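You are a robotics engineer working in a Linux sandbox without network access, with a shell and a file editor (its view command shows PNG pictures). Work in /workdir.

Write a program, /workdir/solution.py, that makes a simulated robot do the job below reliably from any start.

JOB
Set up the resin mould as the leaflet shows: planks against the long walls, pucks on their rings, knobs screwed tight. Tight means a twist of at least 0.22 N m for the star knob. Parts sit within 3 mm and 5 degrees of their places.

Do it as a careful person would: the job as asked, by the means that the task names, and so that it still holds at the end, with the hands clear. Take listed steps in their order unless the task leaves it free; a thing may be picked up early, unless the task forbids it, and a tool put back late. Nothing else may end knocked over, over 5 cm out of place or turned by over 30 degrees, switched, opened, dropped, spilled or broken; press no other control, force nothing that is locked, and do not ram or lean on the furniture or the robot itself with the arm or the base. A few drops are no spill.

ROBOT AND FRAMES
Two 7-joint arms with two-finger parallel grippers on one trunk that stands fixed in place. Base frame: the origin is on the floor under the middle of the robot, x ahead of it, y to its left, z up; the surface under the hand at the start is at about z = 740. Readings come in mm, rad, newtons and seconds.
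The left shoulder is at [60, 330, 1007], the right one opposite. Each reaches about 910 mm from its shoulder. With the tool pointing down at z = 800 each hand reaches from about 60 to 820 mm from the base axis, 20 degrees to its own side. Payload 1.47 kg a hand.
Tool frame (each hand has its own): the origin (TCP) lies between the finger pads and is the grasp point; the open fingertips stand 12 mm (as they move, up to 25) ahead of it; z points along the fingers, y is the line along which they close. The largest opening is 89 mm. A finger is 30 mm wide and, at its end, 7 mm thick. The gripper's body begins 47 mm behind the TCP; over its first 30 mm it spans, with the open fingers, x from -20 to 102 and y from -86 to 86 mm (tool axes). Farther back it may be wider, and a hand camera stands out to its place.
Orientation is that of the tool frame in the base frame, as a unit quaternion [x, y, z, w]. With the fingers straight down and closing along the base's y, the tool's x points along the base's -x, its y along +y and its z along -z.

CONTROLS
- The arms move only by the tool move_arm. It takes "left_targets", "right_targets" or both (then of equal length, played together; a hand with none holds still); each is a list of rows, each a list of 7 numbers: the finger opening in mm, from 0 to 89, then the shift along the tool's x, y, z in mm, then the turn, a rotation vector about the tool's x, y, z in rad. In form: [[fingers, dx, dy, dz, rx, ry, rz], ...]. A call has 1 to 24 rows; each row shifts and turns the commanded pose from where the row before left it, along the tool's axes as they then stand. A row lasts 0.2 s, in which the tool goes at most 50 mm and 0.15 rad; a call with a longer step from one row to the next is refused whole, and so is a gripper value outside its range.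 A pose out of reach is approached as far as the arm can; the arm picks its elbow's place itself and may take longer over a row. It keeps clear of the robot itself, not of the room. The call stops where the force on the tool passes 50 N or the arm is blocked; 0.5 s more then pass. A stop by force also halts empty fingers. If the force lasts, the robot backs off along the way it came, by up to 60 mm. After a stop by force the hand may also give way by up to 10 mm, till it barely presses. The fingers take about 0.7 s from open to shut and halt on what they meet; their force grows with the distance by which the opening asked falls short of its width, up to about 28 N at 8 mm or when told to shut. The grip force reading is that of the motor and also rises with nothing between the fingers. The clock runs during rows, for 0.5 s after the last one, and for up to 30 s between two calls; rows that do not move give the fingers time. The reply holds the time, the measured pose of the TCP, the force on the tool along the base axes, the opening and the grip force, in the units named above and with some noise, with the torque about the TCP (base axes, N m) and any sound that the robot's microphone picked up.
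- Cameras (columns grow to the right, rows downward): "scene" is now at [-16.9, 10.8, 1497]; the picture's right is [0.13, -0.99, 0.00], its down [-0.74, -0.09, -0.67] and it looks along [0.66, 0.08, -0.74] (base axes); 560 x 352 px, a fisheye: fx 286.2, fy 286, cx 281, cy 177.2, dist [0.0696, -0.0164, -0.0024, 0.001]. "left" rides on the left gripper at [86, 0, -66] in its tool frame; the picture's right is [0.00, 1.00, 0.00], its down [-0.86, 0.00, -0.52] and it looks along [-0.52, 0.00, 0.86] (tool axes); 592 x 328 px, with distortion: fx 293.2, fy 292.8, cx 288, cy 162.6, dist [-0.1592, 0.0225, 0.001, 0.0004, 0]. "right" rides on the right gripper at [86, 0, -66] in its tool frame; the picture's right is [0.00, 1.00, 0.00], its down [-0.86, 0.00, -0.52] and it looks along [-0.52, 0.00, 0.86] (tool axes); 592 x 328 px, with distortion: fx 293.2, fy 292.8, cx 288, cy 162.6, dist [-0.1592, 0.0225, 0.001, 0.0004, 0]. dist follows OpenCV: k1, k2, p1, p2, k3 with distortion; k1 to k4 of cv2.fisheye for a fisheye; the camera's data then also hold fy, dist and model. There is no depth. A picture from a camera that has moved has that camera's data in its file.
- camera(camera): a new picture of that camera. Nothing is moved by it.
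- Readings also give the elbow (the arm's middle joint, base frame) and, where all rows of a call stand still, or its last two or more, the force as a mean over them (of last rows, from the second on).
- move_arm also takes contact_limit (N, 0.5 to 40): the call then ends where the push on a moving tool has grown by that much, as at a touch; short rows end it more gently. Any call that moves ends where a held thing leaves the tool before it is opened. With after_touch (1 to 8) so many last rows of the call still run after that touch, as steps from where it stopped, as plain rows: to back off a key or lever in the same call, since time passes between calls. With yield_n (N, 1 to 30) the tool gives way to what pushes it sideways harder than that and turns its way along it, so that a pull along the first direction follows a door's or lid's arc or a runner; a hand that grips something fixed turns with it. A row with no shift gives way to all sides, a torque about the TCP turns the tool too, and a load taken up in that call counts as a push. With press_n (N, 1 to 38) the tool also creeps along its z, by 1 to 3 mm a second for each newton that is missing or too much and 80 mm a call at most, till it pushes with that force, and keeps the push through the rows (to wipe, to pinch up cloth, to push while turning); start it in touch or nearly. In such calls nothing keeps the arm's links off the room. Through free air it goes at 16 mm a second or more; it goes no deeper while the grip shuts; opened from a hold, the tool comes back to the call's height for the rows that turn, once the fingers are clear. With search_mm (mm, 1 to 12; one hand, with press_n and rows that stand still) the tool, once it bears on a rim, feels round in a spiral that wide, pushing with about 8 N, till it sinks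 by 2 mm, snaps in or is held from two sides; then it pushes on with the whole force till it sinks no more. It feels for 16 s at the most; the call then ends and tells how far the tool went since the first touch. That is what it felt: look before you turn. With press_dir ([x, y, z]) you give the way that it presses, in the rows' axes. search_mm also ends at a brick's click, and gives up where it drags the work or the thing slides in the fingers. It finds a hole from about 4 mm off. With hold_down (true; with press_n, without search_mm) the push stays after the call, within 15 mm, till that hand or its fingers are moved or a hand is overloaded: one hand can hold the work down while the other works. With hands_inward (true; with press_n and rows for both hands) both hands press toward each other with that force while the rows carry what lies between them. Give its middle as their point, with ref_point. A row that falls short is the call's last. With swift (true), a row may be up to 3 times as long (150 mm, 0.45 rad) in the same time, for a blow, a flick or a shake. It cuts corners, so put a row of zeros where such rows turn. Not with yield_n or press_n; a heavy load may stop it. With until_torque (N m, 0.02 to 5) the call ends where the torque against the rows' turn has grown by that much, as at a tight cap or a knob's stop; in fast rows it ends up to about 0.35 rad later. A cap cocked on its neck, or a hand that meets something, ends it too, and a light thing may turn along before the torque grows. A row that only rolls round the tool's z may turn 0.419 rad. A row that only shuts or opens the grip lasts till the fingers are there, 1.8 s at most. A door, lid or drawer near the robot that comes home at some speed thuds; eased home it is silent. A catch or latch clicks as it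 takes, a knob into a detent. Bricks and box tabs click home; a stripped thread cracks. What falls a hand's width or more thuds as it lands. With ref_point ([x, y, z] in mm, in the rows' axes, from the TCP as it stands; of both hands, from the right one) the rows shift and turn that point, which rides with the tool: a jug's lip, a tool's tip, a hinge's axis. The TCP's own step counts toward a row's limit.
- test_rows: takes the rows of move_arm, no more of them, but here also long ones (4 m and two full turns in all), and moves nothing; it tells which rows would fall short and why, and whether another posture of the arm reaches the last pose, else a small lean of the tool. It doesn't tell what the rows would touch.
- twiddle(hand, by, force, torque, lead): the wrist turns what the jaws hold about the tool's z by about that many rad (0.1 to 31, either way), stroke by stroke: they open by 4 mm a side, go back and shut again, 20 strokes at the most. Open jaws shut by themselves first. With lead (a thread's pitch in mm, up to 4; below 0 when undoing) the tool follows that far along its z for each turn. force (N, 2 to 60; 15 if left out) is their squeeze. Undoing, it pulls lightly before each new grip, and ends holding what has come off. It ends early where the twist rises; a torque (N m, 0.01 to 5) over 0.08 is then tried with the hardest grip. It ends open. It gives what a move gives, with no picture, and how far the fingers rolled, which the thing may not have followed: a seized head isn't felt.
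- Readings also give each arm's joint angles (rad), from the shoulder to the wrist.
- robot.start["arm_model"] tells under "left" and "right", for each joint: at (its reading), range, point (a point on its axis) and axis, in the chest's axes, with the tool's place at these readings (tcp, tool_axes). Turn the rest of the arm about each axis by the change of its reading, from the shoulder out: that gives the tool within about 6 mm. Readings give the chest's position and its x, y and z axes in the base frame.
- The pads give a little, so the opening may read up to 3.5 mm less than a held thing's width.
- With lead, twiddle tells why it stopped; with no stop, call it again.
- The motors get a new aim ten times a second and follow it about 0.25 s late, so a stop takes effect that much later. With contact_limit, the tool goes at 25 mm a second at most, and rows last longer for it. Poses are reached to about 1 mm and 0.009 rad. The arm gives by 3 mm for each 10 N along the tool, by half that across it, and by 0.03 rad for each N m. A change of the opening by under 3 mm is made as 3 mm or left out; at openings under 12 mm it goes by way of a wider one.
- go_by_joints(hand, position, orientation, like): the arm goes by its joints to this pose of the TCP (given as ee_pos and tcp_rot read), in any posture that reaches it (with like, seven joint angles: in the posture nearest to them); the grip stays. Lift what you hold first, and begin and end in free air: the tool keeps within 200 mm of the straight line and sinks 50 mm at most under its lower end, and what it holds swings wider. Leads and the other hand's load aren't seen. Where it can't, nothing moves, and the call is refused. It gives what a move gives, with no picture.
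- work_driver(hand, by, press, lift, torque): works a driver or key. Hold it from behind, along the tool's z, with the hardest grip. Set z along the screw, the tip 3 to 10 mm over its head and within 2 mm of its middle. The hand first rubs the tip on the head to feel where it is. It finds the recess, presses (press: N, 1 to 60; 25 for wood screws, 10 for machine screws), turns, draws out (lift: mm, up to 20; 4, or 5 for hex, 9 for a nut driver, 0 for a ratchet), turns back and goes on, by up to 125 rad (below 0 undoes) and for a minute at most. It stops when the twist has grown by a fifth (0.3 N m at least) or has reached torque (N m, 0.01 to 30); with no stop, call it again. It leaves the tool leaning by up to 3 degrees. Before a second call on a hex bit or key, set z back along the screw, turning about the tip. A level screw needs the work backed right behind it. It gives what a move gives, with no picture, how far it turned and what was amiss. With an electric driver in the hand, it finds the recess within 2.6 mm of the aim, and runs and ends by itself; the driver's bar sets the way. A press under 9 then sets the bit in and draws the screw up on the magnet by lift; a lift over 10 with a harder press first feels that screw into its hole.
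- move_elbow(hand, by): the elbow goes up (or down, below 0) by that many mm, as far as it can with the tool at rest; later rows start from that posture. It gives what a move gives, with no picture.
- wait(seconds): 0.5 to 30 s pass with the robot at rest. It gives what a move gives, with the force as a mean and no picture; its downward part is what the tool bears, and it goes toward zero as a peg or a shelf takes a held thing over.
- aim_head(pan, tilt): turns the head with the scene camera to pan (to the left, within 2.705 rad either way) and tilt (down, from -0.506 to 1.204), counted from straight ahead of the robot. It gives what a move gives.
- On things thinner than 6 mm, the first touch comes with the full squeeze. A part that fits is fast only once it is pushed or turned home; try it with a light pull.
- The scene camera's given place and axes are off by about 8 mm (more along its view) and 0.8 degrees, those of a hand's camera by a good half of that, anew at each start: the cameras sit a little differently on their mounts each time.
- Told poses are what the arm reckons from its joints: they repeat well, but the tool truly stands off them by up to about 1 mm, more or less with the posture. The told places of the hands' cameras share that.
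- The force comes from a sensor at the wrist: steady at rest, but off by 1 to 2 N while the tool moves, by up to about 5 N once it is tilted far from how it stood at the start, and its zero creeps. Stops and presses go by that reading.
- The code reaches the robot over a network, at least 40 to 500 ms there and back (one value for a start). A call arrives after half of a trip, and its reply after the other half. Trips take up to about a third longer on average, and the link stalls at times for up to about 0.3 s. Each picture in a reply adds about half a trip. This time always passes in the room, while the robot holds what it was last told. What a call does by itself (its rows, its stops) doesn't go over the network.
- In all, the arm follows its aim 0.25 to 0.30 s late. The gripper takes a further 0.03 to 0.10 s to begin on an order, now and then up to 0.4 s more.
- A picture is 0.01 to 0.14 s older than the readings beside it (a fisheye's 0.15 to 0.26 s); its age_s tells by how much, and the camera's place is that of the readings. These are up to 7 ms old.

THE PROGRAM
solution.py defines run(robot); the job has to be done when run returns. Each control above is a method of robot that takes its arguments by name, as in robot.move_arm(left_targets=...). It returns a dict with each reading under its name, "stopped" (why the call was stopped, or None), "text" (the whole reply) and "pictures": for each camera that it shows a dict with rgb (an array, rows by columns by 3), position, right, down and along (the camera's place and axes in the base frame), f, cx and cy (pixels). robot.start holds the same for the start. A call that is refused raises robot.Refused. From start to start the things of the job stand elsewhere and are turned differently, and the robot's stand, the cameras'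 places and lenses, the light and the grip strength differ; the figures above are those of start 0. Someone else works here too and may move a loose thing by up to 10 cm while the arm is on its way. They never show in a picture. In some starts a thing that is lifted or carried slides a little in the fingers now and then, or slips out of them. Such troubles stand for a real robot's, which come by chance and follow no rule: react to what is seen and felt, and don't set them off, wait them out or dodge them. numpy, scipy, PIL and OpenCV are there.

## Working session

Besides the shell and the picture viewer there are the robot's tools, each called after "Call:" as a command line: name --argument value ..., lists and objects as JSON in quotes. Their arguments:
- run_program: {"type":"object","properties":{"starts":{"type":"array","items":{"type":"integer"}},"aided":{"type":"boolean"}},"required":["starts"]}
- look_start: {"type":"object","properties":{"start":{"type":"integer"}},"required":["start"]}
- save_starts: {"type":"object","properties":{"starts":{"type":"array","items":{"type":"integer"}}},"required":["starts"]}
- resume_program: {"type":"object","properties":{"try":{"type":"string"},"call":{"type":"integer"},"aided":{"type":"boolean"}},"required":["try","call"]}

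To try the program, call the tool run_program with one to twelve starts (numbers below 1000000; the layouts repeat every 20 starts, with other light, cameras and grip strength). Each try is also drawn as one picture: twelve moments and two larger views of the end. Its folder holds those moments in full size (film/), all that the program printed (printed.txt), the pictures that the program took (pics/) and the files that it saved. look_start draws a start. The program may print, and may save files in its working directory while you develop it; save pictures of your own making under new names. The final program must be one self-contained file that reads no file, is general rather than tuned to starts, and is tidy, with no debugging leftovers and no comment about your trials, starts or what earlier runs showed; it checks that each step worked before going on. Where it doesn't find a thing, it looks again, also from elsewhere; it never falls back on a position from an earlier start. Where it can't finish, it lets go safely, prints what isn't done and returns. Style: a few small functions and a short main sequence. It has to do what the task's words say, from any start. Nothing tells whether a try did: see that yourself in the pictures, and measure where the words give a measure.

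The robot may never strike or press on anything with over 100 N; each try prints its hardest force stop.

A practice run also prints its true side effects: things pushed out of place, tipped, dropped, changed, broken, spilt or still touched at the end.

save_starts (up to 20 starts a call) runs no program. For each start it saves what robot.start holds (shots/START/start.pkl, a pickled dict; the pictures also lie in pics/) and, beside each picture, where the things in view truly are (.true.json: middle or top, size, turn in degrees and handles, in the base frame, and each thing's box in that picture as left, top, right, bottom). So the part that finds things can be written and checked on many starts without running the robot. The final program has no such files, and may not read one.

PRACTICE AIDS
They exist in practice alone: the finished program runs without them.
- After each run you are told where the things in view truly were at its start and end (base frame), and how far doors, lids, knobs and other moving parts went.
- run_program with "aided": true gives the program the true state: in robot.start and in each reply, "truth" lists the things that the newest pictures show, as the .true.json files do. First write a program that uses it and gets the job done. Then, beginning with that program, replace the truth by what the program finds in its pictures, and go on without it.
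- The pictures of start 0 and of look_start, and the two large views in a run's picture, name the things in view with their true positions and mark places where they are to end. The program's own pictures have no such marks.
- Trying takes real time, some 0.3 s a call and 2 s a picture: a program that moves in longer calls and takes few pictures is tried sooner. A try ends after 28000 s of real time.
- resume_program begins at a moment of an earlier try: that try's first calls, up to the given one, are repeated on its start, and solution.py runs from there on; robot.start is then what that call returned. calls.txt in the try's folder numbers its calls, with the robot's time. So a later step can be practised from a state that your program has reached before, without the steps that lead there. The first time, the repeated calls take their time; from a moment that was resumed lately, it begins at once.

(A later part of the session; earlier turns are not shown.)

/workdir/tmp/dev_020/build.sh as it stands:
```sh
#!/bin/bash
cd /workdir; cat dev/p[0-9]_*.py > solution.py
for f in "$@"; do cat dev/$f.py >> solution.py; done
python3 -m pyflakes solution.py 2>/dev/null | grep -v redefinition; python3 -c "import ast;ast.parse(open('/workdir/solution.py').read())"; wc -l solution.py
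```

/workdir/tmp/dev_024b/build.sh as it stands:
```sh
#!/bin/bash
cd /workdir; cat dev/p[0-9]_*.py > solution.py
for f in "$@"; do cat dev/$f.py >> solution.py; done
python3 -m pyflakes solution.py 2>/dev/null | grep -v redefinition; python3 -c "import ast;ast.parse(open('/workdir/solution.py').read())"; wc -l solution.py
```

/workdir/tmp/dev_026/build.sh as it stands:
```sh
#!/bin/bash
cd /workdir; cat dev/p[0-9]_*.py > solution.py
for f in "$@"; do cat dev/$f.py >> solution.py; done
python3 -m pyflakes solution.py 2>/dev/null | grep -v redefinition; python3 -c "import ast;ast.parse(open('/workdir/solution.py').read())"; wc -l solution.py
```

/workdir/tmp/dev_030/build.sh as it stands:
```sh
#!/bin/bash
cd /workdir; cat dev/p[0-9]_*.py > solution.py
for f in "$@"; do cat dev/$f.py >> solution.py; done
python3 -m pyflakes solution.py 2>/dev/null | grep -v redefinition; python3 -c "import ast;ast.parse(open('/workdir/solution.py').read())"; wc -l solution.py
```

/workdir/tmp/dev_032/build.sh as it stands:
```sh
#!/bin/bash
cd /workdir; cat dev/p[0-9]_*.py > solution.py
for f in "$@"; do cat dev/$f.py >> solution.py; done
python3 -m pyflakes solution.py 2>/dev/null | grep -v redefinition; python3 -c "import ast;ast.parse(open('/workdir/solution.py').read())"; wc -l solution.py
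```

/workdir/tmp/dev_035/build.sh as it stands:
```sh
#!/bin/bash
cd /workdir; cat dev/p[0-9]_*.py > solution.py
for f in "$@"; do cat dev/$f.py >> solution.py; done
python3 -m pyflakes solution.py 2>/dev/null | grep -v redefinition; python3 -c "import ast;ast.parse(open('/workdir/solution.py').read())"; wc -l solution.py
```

```bash
cd /workdir && dev/build.sh && diff tmp/solution_035.py solution.py; for d in runs/035_start*; do echo $d $(stat -c %y $d/pics/000_scene.png | cut -c12-19) $(stat -c %y $d/film.png | cut -c12-19); done; uptime; nproc; head -c 1500 runs/048_start184/printed.txt
```

```text
1546 solution.py
1318c1318
< TIGHT = 0.35                # N m
---
> TIGHT, FIRM = 0.35, 0.55    # N m: a tight knob resists four nudges with the lesser twist, or one with the greater
1346c1346
<     """Grips a knob and turns it clockwise. Gives the angle that it went and whether it is tight."""
---
>     """Grips a knob and turns it clockwise by up to an angle. Gives the angle that it went and whether it is tight."""
1352c1352,1353
<     for _ in range(15 if stopped else 0):
---
>     twists, tight = [], False
>     while stopped and not tight and len(twists) < 20 and -turned < angle:
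1354,1356c1355,1356
<         if twist_on(hand, axis) - zero > TIGHT:
<             break
<     tight = twist_on(hand, axis) - zero > TIGHT
---
>         twists.append(twist_on(hand, axis) - zero)
>         tight = sum(twist > TIGHT for twist in twists) == 4 or twists[-1] > FIRM
runs/035_start312 00:00:00 00:00:00
runs/035_start313 00:00:00 00:00:00
runs/035_start314 00:00:00 00:00:00
runs/035_start315 00:00:00 00:00:00
runs/035_start316 00:00:00 00:00:00
runs/035_start317 00:00:00 00:00:00
runs/035_start318 00:00:00 00:00:00
runs/035_start319 00:00:00 00:00:00
runs/035_start320 00:00:00 00:00:00
runs/035_start321 00:00:00 00:00:00
 05:17:43 up 22:56,  0 users,  load average: 0.00, 0.10, 0.14
2
knob -105 68 [(265, False), (240, False), (240, False), (240, False), (240, False), (240, False), (240, False), (240, False), (35, False)]
    [('c', 580, -107, 802, 794, 809, -5, 0), ('c', 592, 28, 802, 794, 809, -5, 0), ('s', 486, 37, 820, 809, 830, 95, 0)]
left tilt 0 40:3 80:-0 120:1 160:2 200:2 240:3 265:4
left tilt 0 305:3 345:3 384:2 425:3 464:5 504:5
left tilt -2 545:7 584:5 624:6 664:6 704:7 711:-2 712:4 712:4 712:17 712:16 712:5 712:19 712:16 712:18 712:18 712:16 712:11 712:5 712:6 712:8 712:9 712:2 712:12 712:10 712:9 712:10 712:6 712:13 712:7 712:14 712:20 712:9 712:12 712:18 712:11 712:10 712:18 712:14 712:8 712:13 712:13 712:13 712:4 712:18 712:13 712:15 712:7 712:6 712:12 712:6 712:15 712:18 712:17 712:11 712:11 712:10 712:8 712:11 712:16 712:11 712:9 712:12 712:6 712:4 712:19 712:10 712:16 712:21 712:12 712:11 712:6 712:4 712:8 712:6 712:9 712:13 712:14 712:15 712:13 712:5 712:14 712:11 712:17 712:6 712:7 713:2 713:13 713:10 712:17 713:4 713:6 713:7 713:10 713:5 713:8 713:9 713:11 713:10 713:14 713:13 713:10 713:9 713:12 713:9 713:10 713:8 713:12 713:9 713:10 713:10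 713:10 713:10 713:11 713:11 713:11 713:11 713:12 713:15 713:18 713:9 713:9 713:10 713:11 713:21 713:6 713:6 713:6 713:8 713:8 713:9 713:9 713:10 713:9 713:11 713:11 713:12 713:12 713:14 713:11 713:11 713:11 713:10 713:15 713:11 713:10 713:12 713:23 713:9 713:13 713:13 713:11 713:10 713:15 713:11 713:9 713:8 713:25 713:5 713:9 713:7 713:9 713:7 713:8 713:7 713:8 713:8 713:8 713:11 713:22 713:3 713:1
```

Call:
run_program --starts '[322,323]' --aided false

```text
start 322: the program ran to its end; ended at 418 s after 219 calls; force stops 0; side effects: mould side is still touched; picture: runs/049_start322/film.png
truly, at the start (base frame, mm): long mould wall middle [692.0, 262.0, 761.0], turned -6.0 degrees; short mould wall middle [717.0, -284.0, 761.0], turned 7.0 degrees; clamp bar middle [715.0, -162.0, 747.0], turned 1.0 degrees; long mould wall middle [712.0, 331.0, 761.0], turned -4.0 degrees; short mould wall middle [689.0, -411.0, 761.0], turned -38.0 degrees; clamp bar middle [652.0, -236.0, 747.0], turned 0.0 degrees; pale oak plank middle [736.0, 408.0, 750.0], turned -6.0 degrees; dark oak plank middle [770.0, 534.0, 750.0], turned -10.0 degrees; bow tie middle [497.0, -296.0, 748.0], turned -90.0 degrees; pressure puck middle [505.0, 232.0, 748.0], turned -112.0 degrees; pressure puck middle [521.0, 172.0, 748.0], turned -92.0 degrees; pressure puck middle [508.0, 118.0, 748.0], turned -92.0 degrees; pressure puck middle [493.0, 66.0, 748.0], turned 159.0 degrees; star knob middle [517.0, -1.0, 750.0], turned -95.0 degrees; star knob middle [466.0, -85.0, 750.0], turned -77.0 degrees; star knob middle [514.0, -153.0, 750.0], turned -39.0 degrees
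truly, at the end (base frame, mm): long mould wall middle [465.0, 2.0, 898.0], turned 180.0 degrees; short mould wall middle [717.0, -284.0, 761.0], turned 7.0 degrees; clamp bar middle [715.0, -162.0, 747.0], turned 1.0 degrees; long mould wall middle [767.0, 47.0, 773.0], turned 84.0 degrees; short mould wall middle [689.0, -411.0, 761.0], turned -38.0 degrees; clamp bar middle [652.0, -236.0, 747.0], turned 0.0 degrees; pale oak plank middle [736.0, 408.0, 750.0], turned -6.0 degrees; dark oak plank middle [770.0, 534.0, 750.0], turned -10.0 degrees; bow tie middle [497.0, -296.0, 748.0], turned -90.0 degrees; pressure puck middle [505.0, 232.0, 748.0], turned -112.0 degrees; pressure puck middle [521.0, 172.0, 748.0], turned -92.0 degrees; pressure puck middle [508.0, 118.0, 748.0], turned -92.0 degrees; pressure puck middle [493.0, 66.0, 748.0], turned 159.0 degrees; star knob middle [517.0, -1.0, 750.0], turned -95.0 degrees; star knob middle [466.0, -85.0, 750.0], turned -77.0 degrees; star knob middle [514.0, -153.0, 750.0], turned -39.0 degrees
Stopped: no place is free for the long wall. Not done: long wall, short wall, short wall, dark plank, pale plank, bow tie, puck, puck, puck, puck, clamp bar, clamp bar, star knob, star knob, star knob, star knob, tightening the star knobs.

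start 323: the program ran to its end; ended at 1795 s after 991 calls; force stops 0; side effects: none; picture: runs/049_start323/film.png
truly, at the start (base frame, mm): long mould wall middle [642.0, 212.0, 761.0], turned -6.0 degrees; short mould wall middle [592.0, -345.0, 761.0], turned 0.0 degrees; clamp bar middle [604.0, -208.0, 747.0], turned 0.0 degrees; long mould wall middle [674.0, 301.0, 761.0], turned 2.0 degrees; short mould wall middle [635.0, -380.0, 761.0], turned -6.0 degrees; clamp bar middle [671.0, -259.0, 747.0], turned 3.0 degrees; pale oak plank middle [773.0, 354.0, 750.0], turned 1.0 degrees; dark oak plank middle [697.0, 453.0, 750.0], turned -177.0 degrees; bow tie middle [643.0, -451.0, 748.0], turned 12.0 degrees; pressure puck middle [470.0, 177.0, 748.0], turned -92.0 degrees; pressure puck middle [470.0, 130.0, 748.0], turned -93.0 degrees; pressure puck middle [406.0, 91.0, 748.0], turned -33.0 degrees; pressure puck middle [433.0, 34.0, 748.0], turned -159.0 degrees; star knob middle [448.0, -27.0, 750.0], turned 117.0 degrees; star knob middle [464.0, -94.0, 750.0], turned -73.0 degrees; star knob middle [433.0, -209.0, 750.0], turned -32.0 degrees
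truly, at the end (base frame, mm): long mould wall middle [712.0, -4.0, 773.0], turned 84.0 degrees; short mould wall middle [650.0, 130.0, 773.0], turned 174.0 degrees; clamp bar middle [644.0, 71.0, 801.0], turned 174.0 degrees; long mould wall middle [561.0, 12.0, 773.0], turned -96.0 degrees; short mould wall middle [624.0, -121.0, 773.0], turned -6.0 degrees; clamp bar middle [630.0, -63.0, 801.0], turned -6.0 degrees; pale oak plank middle [593.0, 9.0, 768.0], turned -96.0 degrees; dark oak plank middle [681.0, 0.0, 768.0], turned 84.0 degrees; bow tie middle [638.0, 4.0, 778.0], turned 84.0 degrees; pressure puck middle [581.0, -58.0, 786.0], turned -87.0 degrees; pressure puck middle [680.0, -68.0, 786.0], turned 145.0 degrees; star knob middle [525.0, -53.0, 819.0], turned 94.0 degrees; star knob middle [539.0, 82.0, 819.0], turned 90.0 degrees; star knob middle [748.0, 61.0, 819.0], turned 30.0 degrees; star knob middle [734.0, -74.0, 819.0], turned 172.0 degrees
```

```bash
cd /workdir && grep -n -B22 -A22 "no place is free" solution.py | cut -c1-130; cmp solution.py runs/049_start323/solution.py && echo same
```

```text
1118-def let_go(way):
1119-    way.hand.way, way.part.pose = None, way.goal
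1120-    way.hand.set_fingers(way.hand.opening + 6.5)
1121-    way.hand.move(hover(way.goal, way.grasp), step=20)
1122-
1123-
1124-def set_down(bench, way):
1125-    carry(bench, way, hover(way.goal, way.grasp))
1126-    way.hand.move(raised(way.goal, 20) @ way.grasp, step=20)
1127-    way.hand.move(raised(way.goal, -4) @ way.grasp, step=2.5, contact_limit=2.5)
1128-    let_go(way)
1129-
1130-
1131-def put_aside(bench, way):
1132-    """Sets a held part down where it came from, or else on a free place on the table."""
1133-    part, obstacles = way.part, bench.obstacles(but=way.part)
1134-    home = frame(*numbers(way.start)[:2], TABLE, numbers(way.start)[3])
1135-    free = way.start[2, 3] < TABLE + 5 and gap(Part(part.kind, home).boxes(), obstacles) > 5
1136-    for place in ([home] if free else []) + bench.resting_places(part, in_base=False):
1137-        cost, way.goal = best_turn(way.hand, part.kind.turn, place, way.grasp, way.hand.opening + 7, obstacles)
1138-        if cost < 14:
1139-            return set_down(bench, way)
1140:    raise Trouble(f"no place is free for the {part.kind.name}")
1141-
1142-
1143-def roll_upright(bench, way):
1144-    """Sets a fallen knob or puck down with the hand tilted so far that it rolls toward standing."""
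1145-    set_down(bench, way)
1146-    way.part.kind, way.part.pose = way.part.upright, way.goal @ inv(ROLLS[way.part.kind])
1147-
1148-
1149-def stand_up(bench, way):
1150-    """Hands a lying wall over to the other hand, which sets it down upright."""
1151-    giver, taker, part = way.hand, bench.other(way.hand), way.part
1152-    carry(bench, way, way.goal @ way.grasp)
1153-    measure_grasp(way)
1154-    ahead = frame(yaw=90 + 90 * giver.sign)
1155-    pose = part.pose @ frame(z=6, roll=-90) @ frame(z=-21) @ ahead
1156-    second = Plan(0, taker, Part(part.upright, pose), frame((ahead @ way.grasp)[0, 3] + 90, 0, 38), 34, pose, pose)
1157-    taker.grip = second.opening
1158-    bench.travel(taker, pose @ frame(z=150) @ second.grasp)
1159-    taker.move(pose @ frame(z=40) @ second.grasp, step=20)
1160-    close_on(second)
1161-    opening = width(part.kind) + 12
1162-    part.kind, second.part, giver.way = part.upright, part, None
same
```

View /workdir/runs/049_start322/film.png

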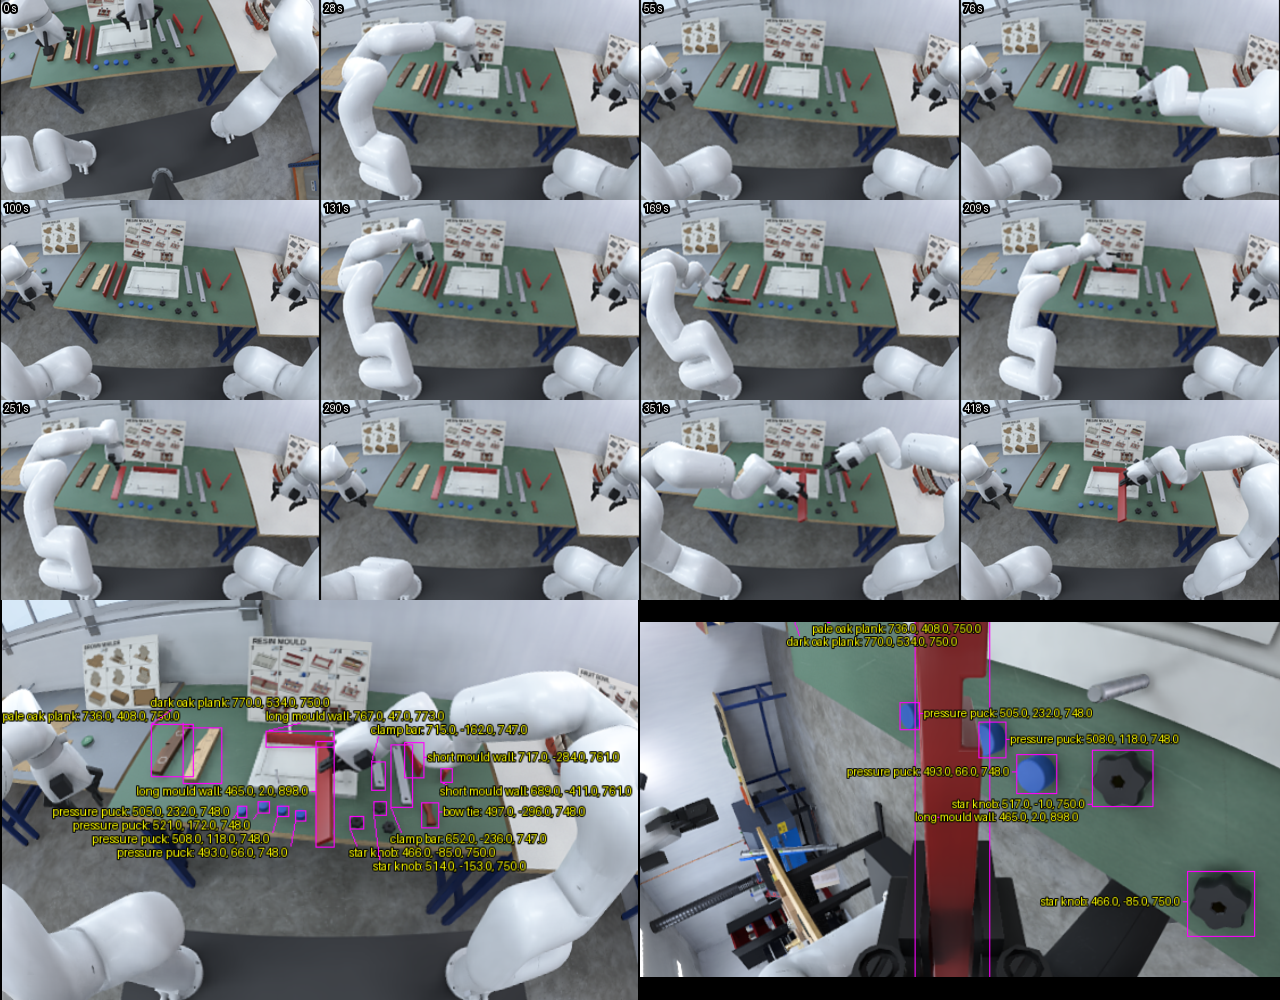

